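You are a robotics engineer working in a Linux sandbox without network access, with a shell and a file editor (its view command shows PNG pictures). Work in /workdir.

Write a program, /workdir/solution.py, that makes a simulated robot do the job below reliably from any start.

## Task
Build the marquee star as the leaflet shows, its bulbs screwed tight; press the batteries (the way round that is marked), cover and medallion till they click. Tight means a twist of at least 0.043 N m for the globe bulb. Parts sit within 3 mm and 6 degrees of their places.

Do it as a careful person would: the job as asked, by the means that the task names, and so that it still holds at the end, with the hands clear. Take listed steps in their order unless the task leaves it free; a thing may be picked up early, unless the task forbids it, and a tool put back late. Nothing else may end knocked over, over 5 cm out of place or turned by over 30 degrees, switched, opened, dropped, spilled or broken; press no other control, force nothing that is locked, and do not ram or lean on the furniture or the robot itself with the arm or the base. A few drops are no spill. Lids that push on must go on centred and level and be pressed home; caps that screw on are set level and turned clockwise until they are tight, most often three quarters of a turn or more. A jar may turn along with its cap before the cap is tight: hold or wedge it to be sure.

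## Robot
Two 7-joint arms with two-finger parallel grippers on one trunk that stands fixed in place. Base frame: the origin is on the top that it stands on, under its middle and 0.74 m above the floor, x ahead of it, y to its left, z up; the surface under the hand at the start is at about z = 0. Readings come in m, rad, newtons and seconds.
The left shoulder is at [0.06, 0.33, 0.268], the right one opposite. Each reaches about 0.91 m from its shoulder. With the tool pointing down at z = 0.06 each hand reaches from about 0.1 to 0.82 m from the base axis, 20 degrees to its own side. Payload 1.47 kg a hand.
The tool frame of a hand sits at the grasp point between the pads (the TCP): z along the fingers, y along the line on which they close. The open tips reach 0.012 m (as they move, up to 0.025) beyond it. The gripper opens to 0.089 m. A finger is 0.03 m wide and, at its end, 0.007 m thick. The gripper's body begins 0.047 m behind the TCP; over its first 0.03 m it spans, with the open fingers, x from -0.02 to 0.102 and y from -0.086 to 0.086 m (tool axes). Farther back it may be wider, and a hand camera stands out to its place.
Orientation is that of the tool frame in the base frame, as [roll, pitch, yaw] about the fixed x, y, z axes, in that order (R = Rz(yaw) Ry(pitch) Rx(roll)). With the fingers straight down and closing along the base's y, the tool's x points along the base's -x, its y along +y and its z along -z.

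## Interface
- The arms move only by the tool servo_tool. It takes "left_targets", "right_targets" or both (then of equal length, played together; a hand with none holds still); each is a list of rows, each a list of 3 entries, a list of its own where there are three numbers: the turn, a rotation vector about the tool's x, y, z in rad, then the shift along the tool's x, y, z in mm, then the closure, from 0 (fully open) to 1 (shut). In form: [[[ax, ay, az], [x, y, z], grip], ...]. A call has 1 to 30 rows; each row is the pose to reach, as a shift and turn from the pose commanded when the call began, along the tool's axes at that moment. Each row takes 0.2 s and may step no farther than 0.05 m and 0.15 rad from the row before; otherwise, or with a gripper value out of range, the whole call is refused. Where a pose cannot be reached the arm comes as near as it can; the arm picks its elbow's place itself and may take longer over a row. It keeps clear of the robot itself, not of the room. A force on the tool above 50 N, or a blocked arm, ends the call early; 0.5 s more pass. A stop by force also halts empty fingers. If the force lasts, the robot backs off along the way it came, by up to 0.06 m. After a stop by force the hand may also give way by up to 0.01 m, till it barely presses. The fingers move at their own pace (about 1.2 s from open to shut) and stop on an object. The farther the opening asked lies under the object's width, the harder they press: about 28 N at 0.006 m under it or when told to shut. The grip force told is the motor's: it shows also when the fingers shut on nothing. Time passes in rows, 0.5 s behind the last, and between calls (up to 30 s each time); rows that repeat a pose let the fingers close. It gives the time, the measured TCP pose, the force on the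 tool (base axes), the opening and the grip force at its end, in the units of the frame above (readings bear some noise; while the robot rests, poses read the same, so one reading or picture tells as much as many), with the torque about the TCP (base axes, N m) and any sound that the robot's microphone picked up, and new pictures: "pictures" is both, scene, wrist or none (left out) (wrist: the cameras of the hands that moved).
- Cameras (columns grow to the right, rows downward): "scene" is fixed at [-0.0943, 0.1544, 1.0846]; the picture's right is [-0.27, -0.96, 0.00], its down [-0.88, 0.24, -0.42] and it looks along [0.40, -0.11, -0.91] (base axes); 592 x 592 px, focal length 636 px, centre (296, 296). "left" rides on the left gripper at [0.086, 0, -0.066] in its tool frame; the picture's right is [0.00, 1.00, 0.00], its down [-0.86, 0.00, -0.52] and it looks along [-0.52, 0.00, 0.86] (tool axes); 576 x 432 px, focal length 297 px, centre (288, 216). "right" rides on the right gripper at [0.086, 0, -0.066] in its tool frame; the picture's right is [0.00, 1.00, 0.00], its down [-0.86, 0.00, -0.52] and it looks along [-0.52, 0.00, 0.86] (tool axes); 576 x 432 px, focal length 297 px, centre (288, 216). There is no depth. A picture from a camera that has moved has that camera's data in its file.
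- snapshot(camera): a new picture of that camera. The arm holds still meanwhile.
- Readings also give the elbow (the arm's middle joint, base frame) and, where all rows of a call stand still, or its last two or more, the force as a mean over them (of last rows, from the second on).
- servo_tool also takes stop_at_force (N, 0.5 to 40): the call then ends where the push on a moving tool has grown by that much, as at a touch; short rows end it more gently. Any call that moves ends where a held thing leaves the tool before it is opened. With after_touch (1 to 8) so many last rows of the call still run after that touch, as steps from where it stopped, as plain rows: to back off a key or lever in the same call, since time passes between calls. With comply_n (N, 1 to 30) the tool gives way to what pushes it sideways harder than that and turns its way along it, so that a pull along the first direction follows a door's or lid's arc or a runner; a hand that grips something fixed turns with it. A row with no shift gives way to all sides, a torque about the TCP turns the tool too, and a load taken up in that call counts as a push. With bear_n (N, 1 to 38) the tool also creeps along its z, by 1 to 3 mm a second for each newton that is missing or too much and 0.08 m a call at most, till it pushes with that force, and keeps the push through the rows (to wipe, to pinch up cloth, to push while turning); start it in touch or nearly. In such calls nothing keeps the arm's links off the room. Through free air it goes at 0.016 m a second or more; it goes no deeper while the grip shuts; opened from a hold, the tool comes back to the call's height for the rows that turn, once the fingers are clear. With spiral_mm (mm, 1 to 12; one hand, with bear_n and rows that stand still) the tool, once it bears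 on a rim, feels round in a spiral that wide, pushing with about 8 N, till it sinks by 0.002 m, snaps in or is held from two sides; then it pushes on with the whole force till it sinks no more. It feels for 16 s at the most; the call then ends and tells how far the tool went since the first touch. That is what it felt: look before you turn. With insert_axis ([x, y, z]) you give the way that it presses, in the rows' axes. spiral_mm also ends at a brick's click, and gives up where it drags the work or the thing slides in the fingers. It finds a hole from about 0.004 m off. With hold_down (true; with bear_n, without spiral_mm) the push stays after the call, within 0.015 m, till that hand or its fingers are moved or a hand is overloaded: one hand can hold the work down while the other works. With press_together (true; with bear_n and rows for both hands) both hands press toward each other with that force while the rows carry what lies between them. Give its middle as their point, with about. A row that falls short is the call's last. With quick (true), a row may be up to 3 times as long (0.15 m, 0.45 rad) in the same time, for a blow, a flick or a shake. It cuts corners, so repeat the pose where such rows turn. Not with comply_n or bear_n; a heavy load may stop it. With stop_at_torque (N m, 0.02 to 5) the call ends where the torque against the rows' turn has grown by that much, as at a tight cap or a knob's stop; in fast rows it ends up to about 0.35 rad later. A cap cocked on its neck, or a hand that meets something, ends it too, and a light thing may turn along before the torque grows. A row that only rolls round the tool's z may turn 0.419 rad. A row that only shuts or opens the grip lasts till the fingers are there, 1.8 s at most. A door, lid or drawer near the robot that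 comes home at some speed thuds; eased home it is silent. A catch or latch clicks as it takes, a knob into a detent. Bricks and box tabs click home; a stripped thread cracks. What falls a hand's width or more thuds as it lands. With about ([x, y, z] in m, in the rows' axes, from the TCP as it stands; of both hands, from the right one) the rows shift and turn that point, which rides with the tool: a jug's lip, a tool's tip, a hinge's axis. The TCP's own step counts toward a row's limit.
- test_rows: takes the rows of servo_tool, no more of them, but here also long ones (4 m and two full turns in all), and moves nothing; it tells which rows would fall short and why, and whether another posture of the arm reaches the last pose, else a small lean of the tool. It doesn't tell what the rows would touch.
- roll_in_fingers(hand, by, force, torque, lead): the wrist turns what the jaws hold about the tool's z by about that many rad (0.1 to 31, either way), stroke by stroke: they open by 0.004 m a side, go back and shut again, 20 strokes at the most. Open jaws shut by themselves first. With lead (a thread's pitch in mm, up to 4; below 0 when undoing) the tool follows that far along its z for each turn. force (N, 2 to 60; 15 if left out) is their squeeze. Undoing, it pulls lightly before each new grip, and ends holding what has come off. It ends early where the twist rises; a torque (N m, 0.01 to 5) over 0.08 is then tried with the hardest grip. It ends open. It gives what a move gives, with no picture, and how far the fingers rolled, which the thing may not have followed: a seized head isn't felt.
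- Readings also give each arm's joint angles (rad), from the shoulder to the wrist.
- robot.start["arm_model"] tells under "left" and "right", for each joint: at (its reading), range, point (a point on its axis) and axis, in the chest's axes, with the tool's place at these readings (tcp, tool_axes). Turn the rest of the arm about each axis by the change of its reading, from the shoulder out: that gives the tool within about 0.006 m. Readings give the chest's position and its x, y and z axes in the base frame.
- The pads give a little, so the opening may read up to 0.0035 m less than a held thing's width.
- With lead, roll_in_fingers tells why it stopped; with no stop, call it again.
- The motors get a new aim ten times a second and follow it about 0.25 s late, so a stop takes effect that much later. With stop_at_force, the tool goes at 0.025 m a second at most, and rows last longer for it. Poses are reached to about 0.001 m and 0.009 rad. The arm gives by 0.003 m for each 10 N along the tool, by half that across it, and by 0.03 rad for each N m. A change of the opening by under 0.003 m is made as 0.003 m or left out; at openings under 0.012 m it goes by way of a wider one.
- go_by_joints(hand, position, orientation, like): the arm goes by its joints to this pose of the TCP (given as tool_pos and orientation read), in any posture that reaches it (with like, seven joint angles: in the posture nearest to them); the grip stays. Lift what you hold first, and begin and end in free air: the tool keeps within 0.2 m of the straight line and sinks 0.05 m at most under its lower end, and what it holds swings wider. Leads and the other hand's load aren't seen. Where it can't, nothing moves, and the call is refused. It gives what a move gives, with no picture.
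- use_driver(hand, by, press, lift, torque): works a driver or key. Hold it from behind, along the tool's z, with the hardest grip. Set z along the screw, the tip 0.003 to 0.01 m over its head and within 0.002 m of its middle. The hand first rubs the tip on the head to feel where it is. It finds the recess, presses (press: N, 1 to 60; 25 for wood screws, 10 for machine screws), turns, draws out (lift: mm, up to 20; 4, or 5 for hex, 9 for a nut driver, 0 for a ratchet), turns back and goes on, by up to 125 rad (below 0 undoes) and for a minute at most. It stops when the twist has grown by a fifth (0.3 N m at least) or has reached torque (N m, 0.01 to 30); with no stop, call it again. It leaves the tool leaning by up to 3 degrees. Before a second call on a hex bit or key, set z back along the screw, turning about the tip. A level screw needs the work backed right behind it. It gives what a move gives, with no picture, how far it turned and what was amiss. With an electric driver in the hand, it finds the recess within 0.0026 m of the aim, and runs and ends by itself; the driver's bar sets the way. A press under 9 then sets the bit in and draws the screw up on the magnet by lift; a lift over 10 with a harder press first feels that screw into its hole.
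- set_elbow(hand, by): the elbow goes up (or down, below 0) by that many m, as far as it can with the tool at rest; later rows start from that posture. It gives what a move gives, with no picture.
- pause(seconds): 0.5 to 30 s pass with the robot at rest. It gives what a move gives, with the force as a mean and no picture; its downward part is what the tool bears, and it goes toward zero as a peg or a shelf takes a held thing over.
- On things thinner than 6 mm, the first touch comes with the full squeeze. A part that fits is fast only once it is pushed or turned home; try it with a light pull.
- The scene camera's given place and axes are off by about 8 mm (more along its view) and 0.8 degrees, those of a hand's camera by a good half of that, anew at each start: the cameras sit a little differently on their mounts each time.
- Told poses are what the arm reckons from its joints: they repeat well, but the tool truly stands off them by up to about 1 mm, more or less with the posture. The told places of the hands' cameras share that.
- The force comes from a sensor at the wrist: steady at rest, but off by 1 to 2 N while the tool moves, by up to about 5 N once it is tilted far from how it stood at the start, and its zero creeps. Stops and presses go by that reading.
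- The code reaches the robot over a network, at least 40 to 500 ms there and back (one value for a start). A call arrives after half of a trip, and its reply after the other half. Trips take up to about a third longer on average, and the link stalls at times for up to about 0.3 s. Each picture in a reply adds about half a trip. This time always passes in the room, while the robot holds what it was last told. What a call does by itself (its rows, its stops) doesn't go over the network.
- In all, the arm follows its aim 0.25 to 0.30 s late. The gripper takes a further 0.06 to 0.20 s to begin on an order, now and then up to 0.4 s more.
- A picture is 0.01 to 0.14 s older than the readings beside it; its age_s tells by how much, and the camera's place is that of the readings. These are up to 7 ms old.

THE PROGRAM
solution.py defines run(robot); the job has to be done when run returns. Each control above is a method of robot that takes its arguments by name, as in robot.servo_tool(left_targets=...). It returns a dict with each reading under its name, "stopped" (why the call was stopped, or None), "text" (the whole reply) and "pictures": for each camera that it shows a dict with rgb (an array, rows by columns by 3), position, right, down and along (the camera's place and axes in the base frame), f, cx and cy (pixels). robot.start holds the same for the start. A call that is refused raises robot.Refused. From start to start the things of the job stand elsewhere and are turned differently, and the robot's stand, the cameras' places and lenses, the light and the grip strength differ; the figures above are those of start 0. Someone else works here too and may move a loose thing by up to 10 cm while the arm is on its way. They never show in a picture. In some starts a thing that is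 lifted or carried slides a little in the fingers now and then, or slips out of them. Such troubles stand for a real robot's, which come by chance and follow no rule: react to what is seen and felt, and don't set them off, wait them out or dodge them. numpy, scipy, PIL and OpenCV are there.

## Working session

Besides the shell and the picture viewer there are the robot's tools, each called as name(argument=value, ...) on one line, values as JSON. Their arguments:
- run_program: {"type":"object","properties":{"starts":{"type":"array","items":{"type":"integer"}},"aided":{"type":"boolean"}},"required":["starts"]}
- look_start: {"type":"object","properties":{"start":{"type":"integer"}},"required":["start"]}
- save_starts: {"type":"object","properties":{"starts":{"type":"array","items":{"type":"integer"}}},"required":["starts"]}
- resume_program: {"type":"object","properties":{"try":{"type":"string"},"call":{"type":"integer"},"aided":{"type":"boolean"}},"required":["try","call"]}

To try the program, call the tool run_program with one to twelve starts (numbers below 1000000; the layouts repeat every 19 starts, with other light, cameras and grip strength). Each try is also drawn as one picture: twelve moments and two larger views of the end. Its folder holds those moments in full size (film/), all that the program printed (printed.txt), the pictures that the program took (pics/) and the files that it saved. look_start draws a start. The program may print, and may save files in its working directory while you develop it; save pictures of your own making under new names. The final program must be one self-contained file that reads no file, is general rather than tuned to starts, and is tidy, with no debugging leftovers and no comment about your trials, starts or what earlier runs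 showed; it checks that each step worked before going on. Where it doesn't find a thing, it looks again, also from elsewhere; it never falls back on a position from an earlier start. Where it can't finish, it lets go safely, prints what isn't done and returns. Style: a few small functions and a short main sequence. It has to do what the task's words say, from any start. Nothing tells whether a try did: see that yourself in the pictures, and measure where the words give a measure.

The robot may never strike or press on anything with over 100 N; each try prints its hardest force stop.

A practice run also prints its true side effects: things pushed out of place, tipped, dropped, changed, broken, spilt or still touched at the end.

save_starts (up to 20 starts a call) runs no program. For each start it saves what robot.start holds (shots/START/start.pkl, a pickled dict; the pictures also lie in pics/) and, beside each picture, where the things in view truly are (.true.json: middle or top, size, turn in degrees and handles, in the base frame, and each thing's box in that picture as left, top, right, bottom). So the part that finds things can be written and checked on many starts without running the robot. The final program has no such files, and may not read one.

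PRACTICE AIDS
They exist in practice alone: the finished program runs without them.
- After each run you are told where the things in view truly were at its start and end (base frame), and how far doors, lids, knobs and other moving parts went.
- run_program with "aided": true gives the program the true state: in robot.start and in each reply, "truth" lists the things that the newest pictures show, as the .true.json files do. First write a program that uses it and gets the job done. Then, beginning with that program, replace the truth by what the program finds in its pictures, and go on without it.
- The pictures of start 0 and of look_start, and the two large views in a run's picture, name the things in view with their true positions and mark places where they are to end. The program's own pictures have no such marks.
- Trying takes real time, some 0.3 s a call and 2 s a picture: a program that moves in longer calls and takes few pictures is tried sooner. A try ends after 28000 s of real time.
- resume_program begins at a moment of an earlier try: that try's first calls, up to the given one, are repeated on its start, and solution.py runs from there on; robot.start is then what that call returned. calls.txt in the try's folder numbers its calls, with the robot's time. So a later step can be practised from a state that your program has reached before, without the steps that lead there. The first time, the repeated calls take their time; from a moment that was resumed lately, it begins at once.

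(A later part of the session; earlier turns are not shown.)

```bash
cd /workdir && cat src/e_plan.py src/f_world.py
```

```text
# ---------------------------------------------------------------- keeping clear

def roomy(distances, obstacles):
    """Gaps to obstacles (centre, radius, margin); what lies within a margin counts only in part."""
    gaps = distances - obstacles[:, 3:4]
    return np.maximum(gaps - obstacles[:, 4:], 0.28 * gaps).min(initial=0.03)


def hand_clearance(poses, opening, obstacles, bounds):
    """The gap between the hand at each pose and the obstacles and bounds (planes)."""
    boxes = hand_boxes(opening)
    gaps = (bounds[:, 3] - apply(poses, corners(boxes).reshape(-1, 3)) @ bounds[:, :3].T).min((1, 2), initial=0.03)
    middles, halves = boxes.mean(1), (boxes[:, 1] - boxes[:, 0]) / 2
    for index, back in enumerate(inv(poses)):
        local = apply(back, obstacles[:, :3])
        local[:, 1] = abs(local[:, 1])
        near = (abs(local - (0.03, 0, -0.06)).max(1) - obstacles[:, 3] < 0.14)
        outside = norm(np.maximum(abs(local[near, None] - middles) - halves, 0), axis=2)
        gaps[index] = min(gaps[index], roomy(outside, obstacles[near]))
    return gaps


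def sphere_clearance(centres, radii, obstacles, bounds):
    """The gap between each set of spheres and the obstacles and bounds."""
    gaps = (bounds[:, 3] - centres @ bounds[:, :3].T - np.outer(radii, norm(bounds[:, :3], axis=1))).min((1, 2))
    tall = obstacles[obstacles[:, 2] + obstacles[:, 3] > (centres[..., 2] - radii).min(initial=1) - 0.05]
    return np.minimum(gaps, [roomy(cdist(tall[:, :3], group) - radii, tall) for group in centres])


def link_clearance(arm, joints, obstacles, bounds):
    return sphere_clearance(arm.chain.links(joints)[:, UPPER_ARM:], LINK_RADII[UPPER_ARM:], obstacles, bounds)


def crowding(gaps, least, ample):
    return np.where(gaps < least, np.inf, 2 * np.maximum(0, (ample - gaps) / (ample - least)) ** 2)


def posture_costs(arm, joints, obstacles, bounds):
    return arm.chain.strain(joints) + crowding(link_clearance(arm, joints, obstacles, bounds), 0.005, 0.025)


def postures(world, arm, poses):
    """The cost of the arm's best posture for each tool pose (infinite if there is none), and its joints."""
    chain, obstacles = arm.chain, world.obstacles(arm, parked=True)
    costs, best = np.full(len(poses), np.inf), np.zeros((len(poses), 7))
    near = norm(spot(poses @ shift(z=-0.247)) - chain.shoulder, axis=1) < 0.73
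    for swivel, flip in ((0, 0), (0.7, 0), (-0.7, 0), (1.4, 0), (-1.4, 0), (0.7, 2.5), (-0.7, -2.5)):
        todo = np.flatnonzero(near & (costs > 0.4 + 0.3 * abs(flip)))
        joints, reached = chain.solve(poses[todo], chain.seeds(poses[todo], swivel, flip))
        todo, joints = todo[reached], joints[reached]
        cost = posture_costs(arm, joints, obstacles, world.bounds)
        better = cost < costs[todo]
        costs[todo[better]], best[todo[better]] = cost[better], joints[better]
    return costs, best


def rate(world, arm, poses, opening, ignore=(), approach=None):
    """The cost of working at each tool pose, coming straight from the approach poses."""
    obstacles = world.obstacles(arm, ignore, parked=True)
    costs = np.where((slant(poses) > 1.2) | arm.shuns(poses), np.inf, 0.7 * slant(poses) + 0.6 * slant(poses) ** 2)
    free = np.flatnonzero(np.isfinite(costs))
    costs[free] += crowding(hand_clearance(poses[free], opening, obstacles, world.bounds), 0.001, 0.008)
    free = np.flatnonzero(np.isfinite(costs))
    strain, joints = postures(world, arm, poses[free])
    costs[free] += strain
    if approach is not None:
        free, joints = free[np.isfinite(strain)], joints[np.isfinite(strain)]
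        above, reached = arm.chain.solve(approach[free], joints)
        reached &= abs(above - joints).max(1, initial=0) < 1.0
        costs[free] += np.where(reached, posture_costs(arm, above, obstacles, world.bounds) / 2, np.inf)
        for poses_on_way in (approach[free], (approach[free] + poses[free]) / 2):
            costs[free] += crowding(hand_clearance(poses_on_way, opening, obstacles, world.bounds), 0.001, 0.008)
    return costs


def way_clearance(world, arm, joints):
    """The gap to the surroundings at each of a series of postures, with what the hand holds."""
    tools, obstacles = arm.chain.forward(joints)[0], world.obstacles(arm)
    bounds = np.vstack([world.bounds, (0, 0, -1, -0.035)])
    gaps = np.minimum(link_clearance(arm, joints, obstacles, world.bounds), hand_clearance(tools, arm.width, obstacles, bounds))
    if arm.load:
        solid = arm.load.kind.solid[::1 + len(arm.load.kind.solid) // 120]
        gaps = np.minimum(gaps, sphere_clearance(apply(tools @ arm.hold, solid[:, :3]), solid[:, 3], obstacles, bounds))
    return gaps


def is_clear(world, arm, route, least):
    """Whether the moves by the joints through these postures keep the least gap, or gain it soon after setting off."""
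    way = np.vstack([arm.joints, *(np.linspace(a, b, int(abs(b - a).max() / 0.07) + 3) for a, b in zip(route, route[1:]))])
    for part in (way[::6], way):
        gaps = way_clearance(world, arm, part)
        if (gaps < np.minimum(least, gaps[0] - 0.002 + 0.02 * abs(part - arm.joints).max(1))).any():
            return False
    return True


def plain_routes(arm, ends):
    """Ways through joint space between two postures: the direct one, then ever higher ones."""
    yield ends
    tools = arm.chain.forward(ends)[0]
    for height in (0.04, 0.08, 0.14, 0.22, 0.32):
        raised, _ = arm.chain.solve(shift(z=np.maximum(0, spot(tools)[:, 2].min() + height - spot(tools)[:, 2])) @ tools, ends)
        raised[:, 6] = ends[:, 6]
        yield [ends[0], *raised, ends[1]]
        yield [ends[0], raised[0], [raised[:, 0].mean(), *IN_FRONT[1:6], ends[:, 6].mean()], raised[1], ends[1]]


def detours(world, arm, ends, least):
    """Clear ways through random postures between each end and the open space in front.

    Only the way out may take several of them, so that the arm does not go into corners that are hard to leave.
    """
    random, ways = world.random, ([[ends[0]]], [[ends[1]]])
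    for side in (0, 1) * 80:
        way = ways[side][random.integers(len(ways[side])) * random.integers(2 - side)]
        stop = way[-1] + (IN_FRONT - way[-1]) * random.uniform(-0.2, 1.2, 7).clip(0, 1) + random.normal(0, 0.15, 7)
        stop = stop.clip(*(arm.chain.limits + (0.1, -0.1)).T)
        if is_clear(world, arm, [way[-1], stop], least):
            ways[side].append([*way, stop])
            for other in ways[1 - side][:1] + ways[1 - side][1:][-3:]:
                if is_clear(world, arm, [stop, other[-1]], least):
                    yield np.array([*way, stop, *other[::-1]][::1 - 2 * side])


def clear_routes(world, arm, goal):
    """Ways to the goal posture: first those with ample room, then narrow ones."""
    ends = np.array([arm.joints, goal])
    for least in np.minimum((0.018, 0.005), max(0, way_clearance(world, arm, ends).min() - 0.002)):
        yield from (np.array(route) for route in plain_routes(arm, ends) if is_clear(world, arm, np.array(route), least))
        yield from detours(world, arm, ends, least)


def legs(arm, start, end):
    """Splits a joint move until the tool stays near the straight line in each piece."""
    path = spot(arm.chain.forward(np.linspace(start, end, 9))[0])
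    line = np.linspace(path[0], path[-1], 9)
    if norm(path - line, axis=1).max() < 0.12 and path[:, 2].min() > line[:, 2].min() - 0.03:
        return [end] if abs(end - start).max() > 0.004 else []
    return legs(arm, start, (start + end) / 2) + legs(arm, (start + end) / 2, end)


def go_to_posture(world, arm, goal):
    """Follows a clear route, or ever higher ones where the robot refuses; returns whether the arm got there."""
    for refusals in range(6):
        found = list(islice(clear_routes(world, arm, goal), 2 * refusals + 1))
        if not found:
            return False
        way = [joints for start, end in zip(found[-1], found[-1][1:]) for joints in legs(arm, start, end)]
        if all(arm.swing(joints) or refusals > 2 and arm.trace(joints) for joints in way):
            return True
    return False


def park(world, arm):
    goal = np.append(PARKED[:6], np.clip(arm.joints[6], -2.5, 2.5))
    if abs(arm.body(arm.joints) - arm.body(goal)).max() > 0.025 and not go_to_posture(world, arm, goal):
        raise Setback(f"can't get the {arm.name} arm out of the way")


def travel(world, arm, pose, working):
    """Takes the tool to the pose, in a posture that gets straight on to the working pose; returns whether it could."""
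    costs, joints = postures(world, arm, working[None])
    joints, reached = arm.chain.solve(pose[None], joints)
    if np.isfinite(costs[0]) and reached[0] and not arm.shuns(working):
        park(world, world.other(arm))
        arm.barred.append(working)
        if go_to_posture(world, arm, joints[0]) and arm.can_follow(between(arm.aim, working, 6)):
            arm.barred.pop()
            return True
    return False


def travel_to_best(world, arm, poses, costs, height=0.0):
    """Takes the tool that high over the cheapest pose that it can get to; returns that pose's number."""
    for index in np.argsort(costs)[:np.isfinite(costs).sum()][:20]:
        if travel(world, arm, shift(z=height) @ poses[index], poses[index]):
            return index
    raise Setback(f"the {arm.name} arm can't get there")


def viewpoint(camera, yaw, lean):
    """The tool pose that puts its camera there, looking down and leaning toward the yaw."""
    return frame(camera) @ turn(z=yaw) @ turn(y=-lean) @ DOWN @ inv(CAMERA)


def vantage(world, arm, target, height, yaw, tilts=(0, 0.3, -0.3, 0.6)):
    """Takes the hand to where it looks at the target from that high, as near to the yaw and upright as it can."""
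    yaws = np.array([0, 0.5, -0.5, 1, -1, 2, -2, 3])
    poses = combine(frame(target), turn(z=yaw + yaws), turn(y=tilts), DOWN, shift(z=-height))
    costs = rate(world, arm, poses, FULL_OPENING + 0.02) + np.repeat(abs(yaws), len(tilts))
    travel_to_best(world, arm, poses, costs)


# ---------------------------------------------------------------- finding things

NEEDED = ((FACE, 1), (HOLDER, 1), (REST, 1), (BATTERY, 2), (COVER, 1), (MEDALLION, 1), (BULB, 5))
SURVEY = ((0.54, 0.15, 1.6, 0.13), (0.47, 0.16, 1.7, 0.6), (0.42, 0.28, 2.3, 0.6), (0.18, 0.15, -1.3, 0.4))
SECOND_LOOK = ((0.3, 0.08, -0.9, 0.0), (0.43, 0.1, 0.0, 0.3), (0.34, 0.26, 1.4, 0.45))


class World:
    """The arms and what is known to lie around them."""

    def __init__(self, robot):
        self.robot, self.arms = robot, [Arm(robot, "left"), Arm(robot, "right")]
        self.things, self.table, self.covered, self.shell = [], None, None, None
        self.bounds, self.beside = np.array([[0, 0, -1, -0.29]]), np.zeros((0, 4))
        self.random = np.random.default_rng(0)

    def other(self, arm):
        return self.arms[1 - self.arms.index(arm)]

    def clicked(self):
        return any(arm.clicked for arm in self.arms)

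    def forget_barred(self):
        for arm in self.arms:
            arm.barred.clear()

    def all(self, kind):
        return [thing for thing in self.things if thing.kind is kind]

    def obstacles(self, arm, ignore=(), parked=False):
        """Spheres to keep clear of, each with a margin: the robot won't go close to itself."""
        other = self.other(arm)
        robot = np.vstack([POST, arm.pedestal, other.body(PARKED if parked else other.joints)])
        things = [spheres(thing.solid()) for thing in self.things if thing not in (arm.load, *ignore)]
        return np.vstack([spheres(robot, 0.02), spheres(self.beside), *things])

    def on_table(self, step, centre=(0.4, 0), radius=1.0, margin=0.0):
        points = grid(*(middle + np.arange(-radius, radius, step) for middle in centre[:2]), 0)
        return points[(points[:, :2] @ self.table[:, :2].T + self.table[:, 2]).max(1) < -margin]

    def places(self, kind, centre=(0.4, 0), radius=1.1):
        """Where a loose thing may have its origin: on the table, on flat things or in a seat."""
        points = self.on_table(kind.step, centre, radius, 0.05 if kind is LEAFLET else -0.02)
        if kind not in (LEAFLET, SHELL, HOLDER, REST, FACE):
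            flat = [thing.solid() for thing in self.things if thing.kind in (HOLDER, REST)]
            flat += [Thing(FACE, self.shell.pose @ seat).solid() for seat in self.shell.seats(FACE)]
            for solid in flat:
                gaps, nearest = KDTree(solid[:, :2]).query(points[:, :2], distance_upper_bound=0.007)
                points[np.isfinite(gaps), 2] = solid[nearest[np.isfinite(gaps)], 2]
        points[:, 2] += kind.height
        if kind is BULB:
            points = np.vstack([points, *(spot(holder.pose @ STANDS) for holder in self.all(HOLDER))])
        if kind in SEATS:
            points = np.vstack([points, spot(self.shell.pose @ SEATS[kind])])
        return points[norm(points[:, :2] - centre[:2], axis=1) < radius]

    def stance(self, globe):
        """The direction of the stem if a bulb with its globe there stands in the holder or in a socket."""
        seats = np.vstack([self.shell.pose @ SEATS[BULB], *(holder.pose @ STANDS for holder in self.all(HOLDER))])
        offsets = spot(seats) - globe
        for offset in offsets[(norm(offsets[:, :2], axis=1) < 0.014) & (abs(offsets[:, 2] + 0.001) < 0.007)]:
            return unit(np.append(offset[:2] * ramp(norm(offset[:2]), 0.0015, 0.003), -0.028))
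        return None

    def taken(self, kind, but=None):
        """The origins of the known things of a kind, loose or mounted."""
        return np.array([(9, 9, 9), *(spot(thing.pose) for thing in self.all(kind) if thing is not but),
                         *(spot(self.shell.pose @ seat) for seat in self.shell.seats(kind))])

    def mask(self, view):
        trunks = [arm.body(arm.joints)[:len(arm.pedestal) + UPPER_ARM] for arm in self.arms]
        view.hide_spheres(np.vstack([POST, *trunks]) - (0, 0, 0, 0.002))
        for leaflet in self.all(LEAFLET):
            view.hide(leaflet.solid()[:, :3])
        return view

    def look(self, arm):
        """A new picture. What the hand holds is measured in it and then masked."""
        view = View(self.robot.snapshot(camera=arm.name)["pictures"][arm.name], arm)
        if arm.load:
            measure_hold(arm, view)
            view.hide_spheres(arm.load.solid() + (0, 0, 0, 0.005))
        return self.mask(view)


def measure_hold(arm, view):
    """Finds how the load sits between the fingers now; it may have slid or swung since it was gripped."""
    arm.check_load()
    kind, pose = arm.load.kind, arm.pose @ arm.gripped
    shape, spread = GLOBE_ALONE if kind is BULB else kind, (0.002, 0.0004, 0.002, 0.006, 0.06, 0.04)
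    pose, support = refine([view], shape, pose, spread, arm.pose)
    if support < 0.8:
        spread = np.array([0.003, 0.0005, 0.004, 0.03, 0.08, 0.08]) * ((1, 1, 1, 0, 0, 0) if kind is BULB else 1)
        starts = nudged(arm.pose @ arm.hold, arm.pose, np.random.default_rng(0).normal(size=(40, 6)) * spread)
        fits = [refine([view], shape, start, spread, arm.pose, (12, 8, 5, 3, 2, 2)) for start in starts]
        slid, better = max(fits, key=lambda fit: fit[1] - 20 * apart(pose, fit[0]))
        if better > support + 0.1:
            pose, support, arm.gripped = slid, better, inv(arm.pose) @ slid
    if support < 0.35:
        raise Setback(f"can't make out the {kind.name} in the fingers")
    if kind is BULB:
        pose = held_stem(view, pose)
    arm.load.pose, arm.hold = pose, inv(arm.pose) @ pose


def oriented(views, thing, pose):
    """Of the poses with that outline, the one whose marks show, or else the nearest to the thing's last one."""
    twins = pose @ thing.kind.twins
    scores = np.maximum(likeness(views, thing.marks, twins), 0.55) if thing.marks else 0
    return twins[np.argmax(scores - 0.01 * norm(rotvec(inv(thing.pose) @ twins), axis=1))]


def outline(world, views, thing, pose, doubt):
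    """Fits the thing's edges near the pose; returns the pose and the share of the edges that agree."""
    kind = thing.kind
    if kind is BULB:
        pose, support = refine(views, GLOBE_ALONE, pose, (doubt, doubt, 0.001, 0, 0, 0), reaches=(10, 6, 3, 2))
        stem = world.stance(spot(pose))
        if stem is None:
            lying = DIRECTIONS[DIRECTIONS[:, 2] > -0.72]
            unlikely = 0.1 * abs(lying[:, 2] + 0.39).clip(0, 0.8) + 0.06 * norm(lying - thing.pose[:3, 2], axis=1)
            pose = find_stem(views, pose, lying, -unlikely)
            stem = pose[:3, 2]
        return pointing(spot(pose), stem), support
    spread = (doubt, doubt, 0.0007, 0.003, 0.003, 0.1 * (kind is not MEDALLION))
    fitted, support = refine(views, kind, pose, spread, reaches=(12, 8, 5, 3, 2, 2))
    if kind is BATTERY:
        rough = settle(views, kind.probes, pose, (doubt, doubt, 0, 0, 0, 0.1))[0]
        rough = level(refine(views, WRAPPER, rough, spread, reaches=(12, 8, 5))[0], spot(pose)[2])
        fits = (fitted, support), refine(views, kind, rough, spread, reaches=(3, 2, 2))
        fitted, support = max(fits, key=lambda fit: fit[1] + likeness(views, kind.probes, fit[0]))
    if kind is COVER and spot(pose)[2] < 0.003 and open_ends(views, fitted) < -0.015:
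        fitted, support = refine(views, kind, fitted @ turn(z=np.pi / 2), spread)
    return level(fitted, spot(pose)[2]), support


def recognise(world, thing, view):
    """Finds the thing in the view, where it was or up to 0.14 m from there; returns whether it did."""
    pose, support = outline(world, [view], thing, thing.pose, 0.004)
    if support < 0.6:
        found = search([view], thing.kind, world.places(thing.kind, spot(thing.pose), 0.14), 1, world.taken(thing.kind, thing))
        for guess in (guess for guess, score in found if score > 0.5):
            other, better = outline(world, [view], thing, oriented([view], thing, guess), 0.004)
            if better > max(support, 0.7 if norm(spot(other) - spot(thing.pose)) > 0.02 else 0):
                pose, support = other, better
    if support >= 0.55:
        thing.pose = pose
    return support >= 0.55


def locate(world, arm, thing):
    """Looks at the thing from where the hand is, then from higher up and other sides; returns the view."""
    yaw = heading(arm.pose @ DOWN)
    for height, around_by in ((0.16, 0), (0.22, 2.1), (0.22, -2.1), (None, None)):
        view = world.look(arm)
        if recognise(world, thing, view):
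            return view
        if height:
            vantage(world, arm, spot(thing.pose), height, yaw + around_by)
    raise Setback(f"the {thing.kind.name} is not where it was")


def inspect(world, thing, yaw=0.0):
    """Takes a close look at the thing, a slanting one if a hand can get there; returns the view."""
    arms = sorted(world.arms, key=lambda arm: abs(norm(spot(thing.pose) - arm.chain.shoulder) - 0.5))
    for tilts, arm in product(((0, -0.3), (0.3, 0.6)), arms):
        with suppress(Setback):
            vantage(world, arm, spot(thing.pose), 0.08, heading(thing.pose) + yaw, tilts)
            return locate(world, arm, thing)
    raise Setback(f"can't get a look at the {thing.kind.name}")


def look_around(world, stations):
    views = []
    for arm, side in zip(world.arms, (1, -1)):
        for x, y, yaw, lean in stations:
            pose = viewpoint((x, side * y, 0.5), side * yaw, lean)
            if travel(world, arm, pose, pose):
                views.append(world.look(arm))
    return views


def find_one(world, views, kind):
    found = search(views, kind, world.places(kind), 4)
    if not found or found[0][1] < 0.6:
        raise Setback(f"can't find the {kind.name}")
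    return found[0][0]


def fence(world, top, axes):
    """Keeps the arms off the wall behind the table, its rail, and whatever stands on the tables to either side."""
    back, low, high = axes[:, 0], (top @ axes).min(0), (top @ axes).max(0)
    world.bounds = np.array([[0, 0, -2, -0.002], [-1, 0, 0, 0.36], [*back, high[0] + 0.025], [*back[:2], -0.12, high[0] - 0.031]])
    beyond = np.array([0.115, 0.2, 0.29])
    block = grid(np.arange(low[0], high[0], 0.06), np.r_[low[1] - beyond, high[1] + beyond], (0.03, 0.12, 0.21))
    world.beside = spheres(block @ axes.T, 0.07)


def find_room(world, views):
    """Finds the table and the leaflet, which stands at its back."""
    x, y = np.arange(-0.3, 1.1, 0.01), np.arange(-1, 1, 0.01)
    cells = grid(x, y, 0)
    green = share(views, "table", cells).reshape(len(y), len(x)) > 0.6
    labels = ndimage.label(ndimage.binary_opening(green, iterations=2))[0].ravel()
    top = cells[labels == np.bincount(labels)[1:].argmax() + 1]
    world.table, world.covered = ConvexHull(top[:, :2]).equations, cells[~green.ravel()]
    leaflet = find_one(world, views, LEAFLET)
    world.things = [Thing(LEAFLET, leaflet)]
    axes = (leaflet @ turn(z=np.linspace(-0.45, 0.45, 91)))[:, :3, :3]
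    fence(world, top, axes[np.ptp(top @ axes[..., :2], axis=1).prod(1).argmin()])
    for view in views:
        world.mask(view)


def find_shell(world, views):
    pose = find_one(world, views, SHELL)
    world.shell = world.shell or Thing(SHELL, pose)
    world.shell.pose = oriented(views, world.shell, pose)
    world.things = [*world.all(LEAFLET), world.shell]


def candidates(world, views, kind, count):
    """Up to so many things of a kind whose colours and edges both fit, the best first."""
    found = []
    for pose, score in search(views, kind, world.places(kind), count, world.taken(kind)):
        if score > 0.7:
            thing = Thing(kind, pose)
            pose = thing.pose = oriented(views, thing, pose)
            thing.pose, support = outline(world, views, thing, pose, 0.003) if kind.edges else (pose, 0.55)
            found.append((score + support / 2, thing))
    return [thing for merit, thing in sorted(found, key=lambda entry: -entry[0])[:count] if merit > 1]


def find_parts(world, views):
    """Finds what is still loose; returns whether all of it was found."""
    world.things, complete = [*world.all(LEAFLET), world.shell], True
    for kind, count in NEEDED:
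        count -= len(world.shell.seats(kind))
        world.things += candidates(world, views, kind, count) if count else []
        complete &= len(world.all(kind)) == count
    return complete


def calibrate(world, arm):
    """Finds how the arm's camera really sits, from views of the shell's rim with the wrist turned."""
    shell, views = world.shell, []
    first = np.arctan2(*(spot(shell.pose) - arm.chain.shoulder)[1::-1])
    for yaw, height in zip(first + np.array([0.7, 2.3, 3.9, 5.5]), (0.17, 0.11, 0.17, 0.11)):
        vantage(world, arm, spot(shell.pose @ shift(z=0.042)), height, yaw)
        views.append(world.look(arm))
    guess = settle(views, SHELL.probes, shell.pose, (0.008, 0.008, 0, 0, 0, 0.05))[0]

    def placed(change):
        return guess @ frame((*change[6:8], 0), (0, 0, change[8]))

    change, support = fit_edges(
        views, SHELL, lambda change: [inv(view.told @ frame(change[:3], change[3:6])) @ placed(change) for view in views],
        (*[0.005] * 3, *[0.012] * 3, 0.006, 0.006, 0.05), (20, 14, 10, 7, 5, 3, 2, 2))
    if support < 0.7:
        raise Setback("the views of the shell don't agree")
    arm.mount, arm.doubt = frame(change[:3], change[3:6]), 0.001
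    shell.pose = oriented(views, shell, placed(change))


def survey(world, stations):
    """Finds everything anew with the hands' cameras; the first time, also calibrates them."""
    views = look_around(world, stations)
    if not world.all(LEAFLET):
        find_room(world, views)
    find_shell(world, views)
    for arm in reversed(world.arms):
        if arm.doubt > 0.001:
            calibrate(world, arm)
    if not find_parts(world, views) and stations == SURVEY:
        find_parts(world, views + look_around(world, SECOND_LOOK))
```

```bash
cd /workdir && cat src/g_handling.py src/h_job.py
```

```text
# ---------------------------------------------------------------- picking and placing

HOVER = 0.07
EASY, FAIR = 3.5, 5.6   # the costs up to which a grip and its seat leave the arm ample and fair room
LYING = 1.97            # the angle from straight up of the stem of a bulb that rests on its globe and its tip


def standing(thing):
    return slant(thing.pose) < 0.45


def grips(thing):
    """Tool poses that grip the thing."""
    kind, stem = thing.kind, thing.pose[:3, 2]
    if kind is BULB:
        depth = shift(z=-kind.tips - fingertip(kind.width))
        if standing(thing):
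            return combine(aimed(frame(spot(thing.pose)) @ DOWN, stem), turn(z=around(12)), depth)
        yaws = np.array([0, .26, -.26, .52, -.52, .8, -.8, 1.57, -1.57, 2.35, -2.35, 2.75, -2.75, np.pi])
        tilts = np.array([-.25, 0, .25, .5, .65, .8, .95, 1.1])
        return combine(frame(spot(thing.pose)), turn(z=np.arctan2(-stem[1], -stem[0]) + yaws),
                       shift(z=0.006 * abs(np.sin(tilts))) @ turn(y=tilts), DOWN, depth)
    tilts = np.array([0, .25, -.25, .5, -.5, .7, -.7])
    lean = (shift(z=(0.015 - 0.013 * abs(tilts)) * abs(np.sin(tilts))) @ turn(y=tilts) @ DOWN
            @ shift(x=0.013 * tilts, z=-fingertip(kind.width)))
    yaws = heading(thing.pose) + around({BATTERY: 2, COVER: 4}.get(kind, 12))
    along = (0, 0.007, -0.007, 0.014, -0.014) if kind is BATTERY else 0
    return combine(frame(spot(thing.pose) + (0, 0, kind.tips)), turn(z=yaws), shift(x=along), lean)


def cramped_grips(thing):
    """Many more grips, a little off centre, shallower or askew, for a thing that has little room round it."""
    poses, middle = np.resize(grips(thing), (1500, 4, 4)), shift(z=fingertip(thing.kind.width) + min(0, thing.kind.tips))
    along, deeper, roll, yaw = (np.random.default_rng(0).uniform(-1, 1, (1500, 4)) * thing.kind.leeway).T
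    return poses @ middle @ turn(x=roll, z=yaw) @ shift(x=along, z=deeper) @ inv(middle)


def approach(grip, height=HOVER):
    """The tool pose that much higher than the grip, on the way in to it: midway between straight down and straight ahead."""
    back = height / (1 + np.cos(slant(grip)))
    return shift(z=back) @ grip @ shift(z=-back)


def seat_costs(world, arm, thing, tools):
    return rate(world, arm, tools, thing.kind.width + 0.008, [thing], shift(z=HOVER) @ tools) + 0.6 * slant(tools) ** 2


def best_grip(world, thing, seats, poses, opening, limit):
    """The arm, the grip and the opening that best take the thing to one of the seats; None if all cost over the limit."""
    if thing.kind is BULB:
        poses = poses[hand_clearance(poses, BULB.width + 0.004, spheres(thing.solid()[2:]), np.zeros((0, 4))) > 0.001]
    if thing.kind is BULB and slant(seats[0]) < 0.45:      # to find a hole, the camera has to see the stem
        poses = poses[unit(spot(poses @ CAMERA) - spot(thing.pose)) @ thing.pose[:3, 2] > -0.75]
    if thing.kind is COVER and spot(seats)[0, 2] > 0.005:  # in the shell there is room for fingers only at its skirts
        poses = poses[abs(poses[:, :3, 1] @ thing.pose[:3, 1]) > 0.5]
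    tools = (seats @ inv(thing.pose))[None] @ poses[:, None]
    least, options = slant(tools).min(1, initial=np.pi), []
    for arm in world.arms:
        costs = rate(world, arm, poses, opening, [thing], approach(poses)) + 0.5 * ~arm.is_at(approach(poses))
        costs += 20 * norm((spot(poses) - spot(thing.pose))[:, :2], axis=1)
        options += [(costs[i] + 0.7 * least[i] + 1.2 * least[i] ** 2, costs[i], arm, i) for i in np.flatnonzero(costs < limit)]
    found = []
    for bound, cost, arm, index in sorted(options, key=lambda option: option[0])[:150]:
        if len(found) == 8 or bound > limit or any(total < bound + 0.2 for total, _ in found):
            break
        cost += seat_costs(world, arm, thing, tools[index]).min()
        if cost < limit:
            found.append((cost, (arm, poses[index], opening)))
    return min(found, key=lambda entry: entry[0])[1] if found else None


def choose(world, thing, seats, limit):
    choice = best_grip(world, thing, seats, grips(thing), thing.kind.width + 0.014, limit)
    if choice or limit <= EASY:
        return choice
    return best_grip(world, thing, seats, cramped_grips(thing), thing.kind.width + 0.009, limit)


def close_on(world, arm, thing, grip):
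    """Goes straight in to the grip and shuts the fingers if the thing is still there; else comes back out."""
    opening, expected = arm.opening, thing.pose
    arm.reach(approach(grip, 0.045))
    blocked = arm.move(grip, pace=0.005, stop_at_force=4)
    if recognise(world, thing, world.look(arm)) and not thing.has_left(expected) and not blocked:
        arm.set_opening(0)
        if abs(arm.width - thing.kind.width) < 0.003:
            hold = inv(arm.pose) @ thing.pose
            arm.load, arm.clicked, world.other(arm).clicked = thing, False, False
            arm.gripped = arm.hold = shift(y=-hold[1, 3]) @ hold
            return True
        arm.set_opening(opening)
    arm.reach(approach(grip))
    return False


def grasp(world, thing, seats, limit=np.inf):
    """Grips the thing so that it can go on to one of the seats; returns the arm, or None if there is no such grip."""
    seen = False
    for _ in range(12):
        choice = choose(world, thing, seats, limit)
        if choice is None:
            break
        arm, grip, opening, expected = *choice, thing.pose
        ready = seen and arm.is_at(approach(grip))
        arm.set_opening(opening)
        if travel(world, arm, approach(grip), grip):
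            if ready and close_on(world, arm, thing, grip):
                return arm
            locate(world, arm, thing)
            seen = True
            if ready and not thing.has_left(expected):
                arm.barred.append(grip)
    return None


def lift(arm):
    """Lifts the load clear: straight out of a hole, else back the way that the hand came."""
    start = arm.aim
    arm.reach(shift(z=0.012) @ start, pace=0.004, stop_at_force=8)
    arm.reach(approach(start))


def line_up(world, arm, base, seats):
    """Brings the load just over the best of the seats, which are given in the base's frame; returns that seat.

    The load may hide the base there; then the hand looks at the base from aside once.
    """
    located = False
    for _ in range(6):
        tools = base.pose @ seats @ inv(arm.hold)
        costs = seat_costs(world, arm, arm.load, tools) + 0.5 * ~arm.is_at(shift(z=HOVER) @ tools)
        seat = seats[travel_to_best(world, arm, tools, costs, HOVER)]
        if not recognise(world, base, world.look(arm)) and not located:
            locate(world, arm, base)
        located, tool = True, base.pose @ seat @ inv(arm.hold)
        if arm.is_at(shift(z=HOVER) @ tool):
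            arm.reach(shift(z=HOVER) @ tool)
            arm.reach(shift(z=0.02) @ tool, pace=0.005, stop_at_force=4)
            recognise(world, base, world.look(arm))
            if apart(tool, base.pose @ seat @ inv(arm.hold), 0.06) < 0.006:
                return seat
            arm.reach(shift(z=HOVER) @ tool)
    raise Setback(f"can't line the {arm.load.kind.name} up")


def lower(arm, pose):
    """Lowers the load onto the pose until it touches; returns how high over it that was."""
    tool = pose @ inv(arm.hold) @ inv(arm.pose) @ arm.aim
    if not arm.move(shift(z=0.015) @ tool, pace=0.005, stop_at_force=3):
        arm.move(shift(z=-0.007) @ tool, pace=0.0015, stop_at_force=3)
    arm.check_load()
    arm.load.pose = arm.pose @ arm.hold
    return spot(arm.load.pose)[2] - spot(pose)[2]


def feel_in(arm):
    """Bears on the load where it has touched and feels round until it slides in; returns how far it sank."""
    start = arm.pose
    arm.play(np.tile(arm.aim, (5, 1, 1)), bear_n=8, spiral_mm=2.5, insert_axis=list(-arm.aim[2, :3]))
    arm.check_load()
    arm.aim, arm.load.pose = arm.pose, arm.pose @ arm.hold
    return spot(start)[2] - spot(arm.pose)[2]


def set_in(world, arm, base, seats, slack):
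    """Sets the load into one of the seats; a touch more than the slack over it, or none, means that it has missed.

    After a miss it tries a little to each side or, with the snug medallion, feels round; and then it looks again.
    """
    snug = arm.load.kind is MEDALLION
    for _ in range(4):
        seat = line_up(world, arm, base, seats)
        for offset in [np.zeros(3), *ring(0.0016, 0, 5)[[0, 2, 4, 1, 3]]][:1 if snug else 6]:
            height = lower(arm, frame(offset) @ base.pose @ seat)
            if snug and height > slack:
                height -= feel_in(arm)
            if -0.0055 < height < slack:
                return seat
            arm.rise(max(0.006, 0.018 - height))
            if height < 0:
                break
        arm.rise(HOVER - 0.018)
    raise Setback(f"the {arm.load.kind.name} does not go into its place")


def release(arm):
    thing, arm.load = arm.load, None
    if thing.kind is not BULB:
        thing.pose = level(thing.pose, spot(thing.pose)[2])
    arm.set_opening(thing.kind.width + 0.008)
    arm.rise(0.06)


def free_spots(world, thing, rests):
    """Poses, spread over clear parts of the table near its middle, in which the thing touches it when it is turned so."""
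    points, solid = world.on_table(0.03, (0.33, 0), 0.6, 0.07), thing.kind.solid
    others = np.vstack([world.covered, *(other.solid()[:, :3] for other in world.things if other is not thing)])
    room = KDTree(others[:, :2]).query(points[:, :2])[0] - norm(solid[:, :3], axis=1).max()
    costs = 0.06 * norm(points - (0.33, 0, 0), axis=1) - np.minimum(room, 0.04) + (room < min(0.02, room.max() - 0.005))
    best = [spot(thing.pose)]
    for _ in range(7):
        costs += 0.04 * (norm((points - best[-1])[:, :2], axis=1) < 0.1)
        best.append(points[costs.argmin()])
    heights = np.maximum(0, (solid[:, 3] - apply(rests, solid[:, :3])[..., 2]).max(-1))
    return combine(frame(best[1:]), turn(z=around(8)), shift(z=heights) @ rests)


def set_down(world, arm, spots, seats=None):
    """Sets the load down on one of the spots; if there are seats, on one from which it can be taken on to them."""
    kind, tools = arm.load.kind, spots @ inv(arm.hold)
    costs = seat_costs(world, arm, arm.load, tools)
    for limit, index in product(() if seats is None else (EASY, FAIR), np.argsort(costs)[:np.isfinite(costs).sum()]):
        there = Thing(kind, spots[index])
        if best_grip(world, there, seats, grips(there), kind.width + 0.014, limit):
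            costs[index] = 0
            break
    lower(arm, spots[travel_to_best(world, arm, tools, costs, HOVER)])
    release(arm)


def shift_one(world, things, seats, limit):
    """Moves one of the things to a better spot, a bulb with its stem lowered if it can; returns whether it moved one."""
    plans = [(thing, turn(y=min(LYING, np.pi - slant(thing.pose) + 1.1))) for thing in things if thing.kind is BULB]
    for thing, rest in plans + [(thing, frame(rotvec=rotvec(thing.pose))) for thing in things if not standing(thing)]:
        spots = free_spots(world, thing, rest)
        arm = grasp(world, thing, spots, limit)
        if arm:
            lift(arm)
            set_down(world, arm, spots, seats)
            return True
    return False


def fetch(world, things, seats):
    """Picks up one of the things for one of the seats; one that lies awkwardly, by way of a better spot."""
    if not things:
        raise Setback("a part is missing")
    lying = things[0].kind is BULB and not standing(things[0])
    for limit in (EASY, FAIR) * lying + (np.inf,) * 3:
        for thing in things:
            arm = grasp(world, thing, seats, limit)
            if arm:
                lift(arm)
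                return arm
        if not shift_one(world, things, seats, limit) and limit > FAIR:
            for thing in things:
                with suppress(Setback):
                    inspect(world, thing)
    world.forget_barred()
    raise Setback(f"no hand can take the {things[0].kind.name} to its place")


# ---------------------------------------------------------------- the job

ATTEMPTS = 8
GIVE = 0.00015    # how far the tool gives sideways, for each newton
TIGHT = 0.085     # N m; twice the twist that is asked for
LEAD = 0.00033    # how far a bulb sinks, for each radian


def open_seats(shell, kind, turns):
    """The shell's empty seats for a kind of part, each at as many turns as the part may have there."""
    filled = np.array([(9, 9, 9), *map(spot, shell.seats(kind))])
    return combine(SEATS[kind][cdist(spot(SEATS[kind]), filled).min(1) > 0.02], turn(z=around(turns)))


def put_in(world, kind, turns, slack):
    """Lays a loose part into the shell and lets go of it; returns the arm, the part and its seat."""
    seats = open_seats(world.shell, kind, turns)
    arm = fetch(world, world.all(kind), world.shell.pose @ seats)
    part, seat = arm.load, set_in(world, arm, world.shell, seats, slack)
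    release(arm)
    return arm, part, seat


def mount(world, part, seat):
    world.things = [thing for thing in world.things if thing is not part]
    world.shell.mount(part.kind, seat)
    world.forget_barred()


def press_home(world, arm, part, seat, top):
    """Presses with shut fingers on the part's top, ever harder, until it clicks."""
    yaw = heading(arm.aim @ DOWN) - heading(world.shell.pose)
    pokes = frame(spot(seat) + (0, 0, top + fingertip(0))) @ turn(z=(yaw, yaw + np.pi)) @ DOWN
    tools = world.shell.pose @ pokes
    costs = {hand: rate(world, hand, tools, 0, [part], shift(z=0.06) @ tools) + 0.5 * apart(hand.aim, tools, 0.3).clip(0, 1)
             for hand in world.arms}
    arm = min(costs, key=lambda hand: costs[hand].min())
    arm.set_opening(0)
    poke = pokes[travel_to_best(world, arm, tools, costs[arm], 0.06)]
    recognise(world, world.shell, world.look(arm))
    arm.reach(shift(z=0.012) @ world.shell.pose @ poke)
    arm.move(shift(z=-0.008) @ world.shell.pose @ poke, pace=0.0015, stop_at_force=3)
    for force in (10, 16, 22, 28, 34):
        if not world.clicked():
            eased = shift(*GIVE * arm.force[:2]) @ arm.aim
            arm.play(np.tile(eased, (10, 1, 1)), bear_n=force)
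    if world.clicked():
        mount(world, part, seat)
    arm.rise(HOVER)
    if not world.clicked():
        raise Setback(f"the {part.kind.name} did not click")


def fit_battery(world):
    press_home(world, *put_in(world, BATTERY, 1, 0.009), top=0.007)


def fit_cover(world):
    for cover, yaw in product(world.all(COVER), around(4)):
        if open_ends([inspect(world, cover, yaw)], cover.pose) > 0.015:
            break
    press_home(world, *put_in(world, COVER, 2, 0.003), top=0.016)


def fit_face(world):
    mount(world, *put_in(world, FACE, 5, 0.003)[1:])


def fit_medallion(world):
    press_home(world, *put_in(world, MEDALLION, 20, 0.003), top=0.024)


def stand_bulb(world, arm=None):
    """Stands the bulb in the arm's hand, or else a lying one, in the holder, where it can be taken from straight above."""
    if not world.all(HOLDER):
        raise Setback("can't find the holder")
    holder = world.all(HOLDER)[0]
    taken = world.taken(BULB, arm and arm.load)
    stands = combine(STANDS[cdist(spot(holder.pose @ STANDS), taken).min(1) > 0.044], turn(z=around(12)))
    arm = arm or fetch(world, world.all(BULB), holder.pose @ stands)
    set_in(world, arm, holder, stands, 0.003)
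    release(arm)


def free_roll(world, arm, sense):
    """How far the tool can roll on in that sense, up to 2.8 rad."""
    rolls = np.arange(1, 29) * 0.1
    gaps = hand_clearance(arm.aim @ turn(z=sense * rolls), BULB.width + 0.012, world.obstacles(arm), world.bounds)
    blocked = (gaps < min(0.005, 0.8 * gaps[0])) | (abs(arm.joints[6] + arm.chain.roll_sense * sense * rolls) > 2.9)
    return rolls[blocked].min(initial=2.9) - 0.1


def turn_back(world, arm, socket):
    """Takes a new, upright grip on the bulb, at its middle and as far round as there is room."""
    arm.set_opening(BULB.width + 0.012)
    arm.aim = arm.pose
    arm.reach(socket @ turn(z=heading(inv(socket) @ arm.pose)) @ shift(z=-BULB.tips - fingertip(BULB.width)))
    arm.play(arm.aim @ turn(z=-free_roll(world, arm, -1) * np.arange(1, 9) / 8))
    arm.set_opening(0)
    if abs(arm.width - BULB.width) > 0.003:
        raise Setback("the bulb is not in its socket")


def screw_tight(world, arm, socket, brisk):
    """Turns the bulb clockwise, briskly by that angle and then bit by bit, until the twist is high; returns how far.

    A twist does not count while the fingers have crept down to where they may meet the shell's rim.
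    """
    twists, twist, turned = [arm.twist], 0.0, 0.0
    for _ in range(200):
        low = spot(arm.pose)[2] < spot(socket)[2] + 0.006
        if twist > TIGHT and not low:
            return turned
        if low or free_roll(world, arm, 1) < 0.4 or "out of reach" in arm.reply["text"]:
            turn_back(world, arm, socket)
        start, guard = arm.pose, {"stop_at_torque": 0.1} if brisk > turned + 0.3 else {}
        step = 0.04 if twist > 0.3 * TIGHT and not guard else 0.14
        angles = np.arange(step, max(step + 0.01, min(free_roll(world, arm, 1), brisk - turned) * bool(guard)), step)
        if arm.play(socket @ turn(z=angles) @ inv(socket) @ arm.aim, bear_n=3, **guard):
            brisk = 0
        turned += heading(inv(start) @ arm.pose)
        twist = arm.twist - np.median(twists)
        twists.append(arm.twist)
    raise Setback("the bulb does not get tight")


def fit_bulb(world):
    shell, seats = world.shell, open_seats(world.shell, BULB, 12)
    begun = [bulb for bulb in world.all(BULB) if norm(spot(shell.pose @ seats) - spot(bulb.pose), axis=1).min() < 0.014]
    arm = grasp(world, begun[0], begun[0].pose[None]) if begun else None
    if not begun:
        if not any(map(standing, world.all(BULB))):
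            stand_bulb(world)
        arm = fetch(world, list(filter(standing, world.all(BULB))), shell.pose @ seats)
        set_in(world, arm, shell, shift(z=0.0035) @ seats, 0.003)
    elif arm is None:
        raise Setback("no hand can take the bulb in the socket")
    bulb, arm.load = arm.load, None
    seat = seats[norm(spot(shell.pose @ seats) - spot(bulb.pose), axis=1).argmin()]
    world.things.remove(bulb)
    turned = screw_tight(world, arm, frame(spot(shell.pose @ seat)) @ DOWN, 0 if begun else 17)
    if min(spot(bulb.pose)[2], 0.069) - LEAD * turned > spot(seat)[2]:
        raise Setback("the bulb is stuck before it has sunk in")
    mount(world, bulb, shift(z=-0.0035) @ seat)
    arm.set_opening(BULB.width + 0.012)
    arm.rise(HOVER)


def put_away(world, arm):
    """Puts the load down: a bulb in the holder, else on a free spot, or at the worst on what is below."""
    kind = arm.load.kind
    with suppress(Setback):
        if kind is BULB:
            stand_bulb(world, arm)
    with suppress(Setback):
        if arm.holds():
            set_down(world, arm, free_spots(world, arm.load, turn(y=(LYING, 2.4)) if kind is BULB else np.eye(4)))
    for _ in range(10):
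        if arm.holds() and arm.move(shift(z=-0.05) @ arm.aim, pace=0.003, stop_at_force=3):
            release(arm)


def clear_hands(world):
    """Raises the hands and puts down what they still hold."""
    for arm in world.arms:
        if not arm.holds():
            arm.load = None
            arm.set_opening(arm.opening or arm.width + 0.012)
        if spot(arm.pose)[2] < 0.16:
            arm.move(shift(z=0.17 - spot(arm.pose)[2]) @ arm.aim, pace=0.005, stop_at_force=10)
        if arm.load:
            put_away(world, arm)


STEPS = {BATTERY: fit_battery, COVER: fit_cover, FACE: fit_face, BULB: fit_bulb, MEDALLION: fit_medallion}


def still_to_do(world):
    return [kind for kind in SEATS for _ in SEATS[kind][len(world.shell.seats(kind)) if world.shell else 0:]]


def run(robot):
    world, stations, failures = World(robot), SURVEY, []
    for arm in world.arms:
        arm.move(shift(z=max(0, 0.36 - spot(arm.pose)[2])) @ arm.pose)
    while still_to_do(world) and failures.count(len(still_to_do(world))) < ATTEMPTS:
        try:
            clear_hands(world)
            survey(world, stations)
            for kind in still_to_do(world):
                STEPS[kind](world)
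        except (Setback, robot.Refused) as trouble:
            print("Setback:", trouble)
            stations = SURVEY + SECOND_LOOK
            failures.append(len(still_to_do(world)))
    with suppress(Setback, robot.Refused):
        clear_hands(world)
    print("Not done:", ", ".join(kind.name for kind in still_to_do(world)) or "nothing")
```

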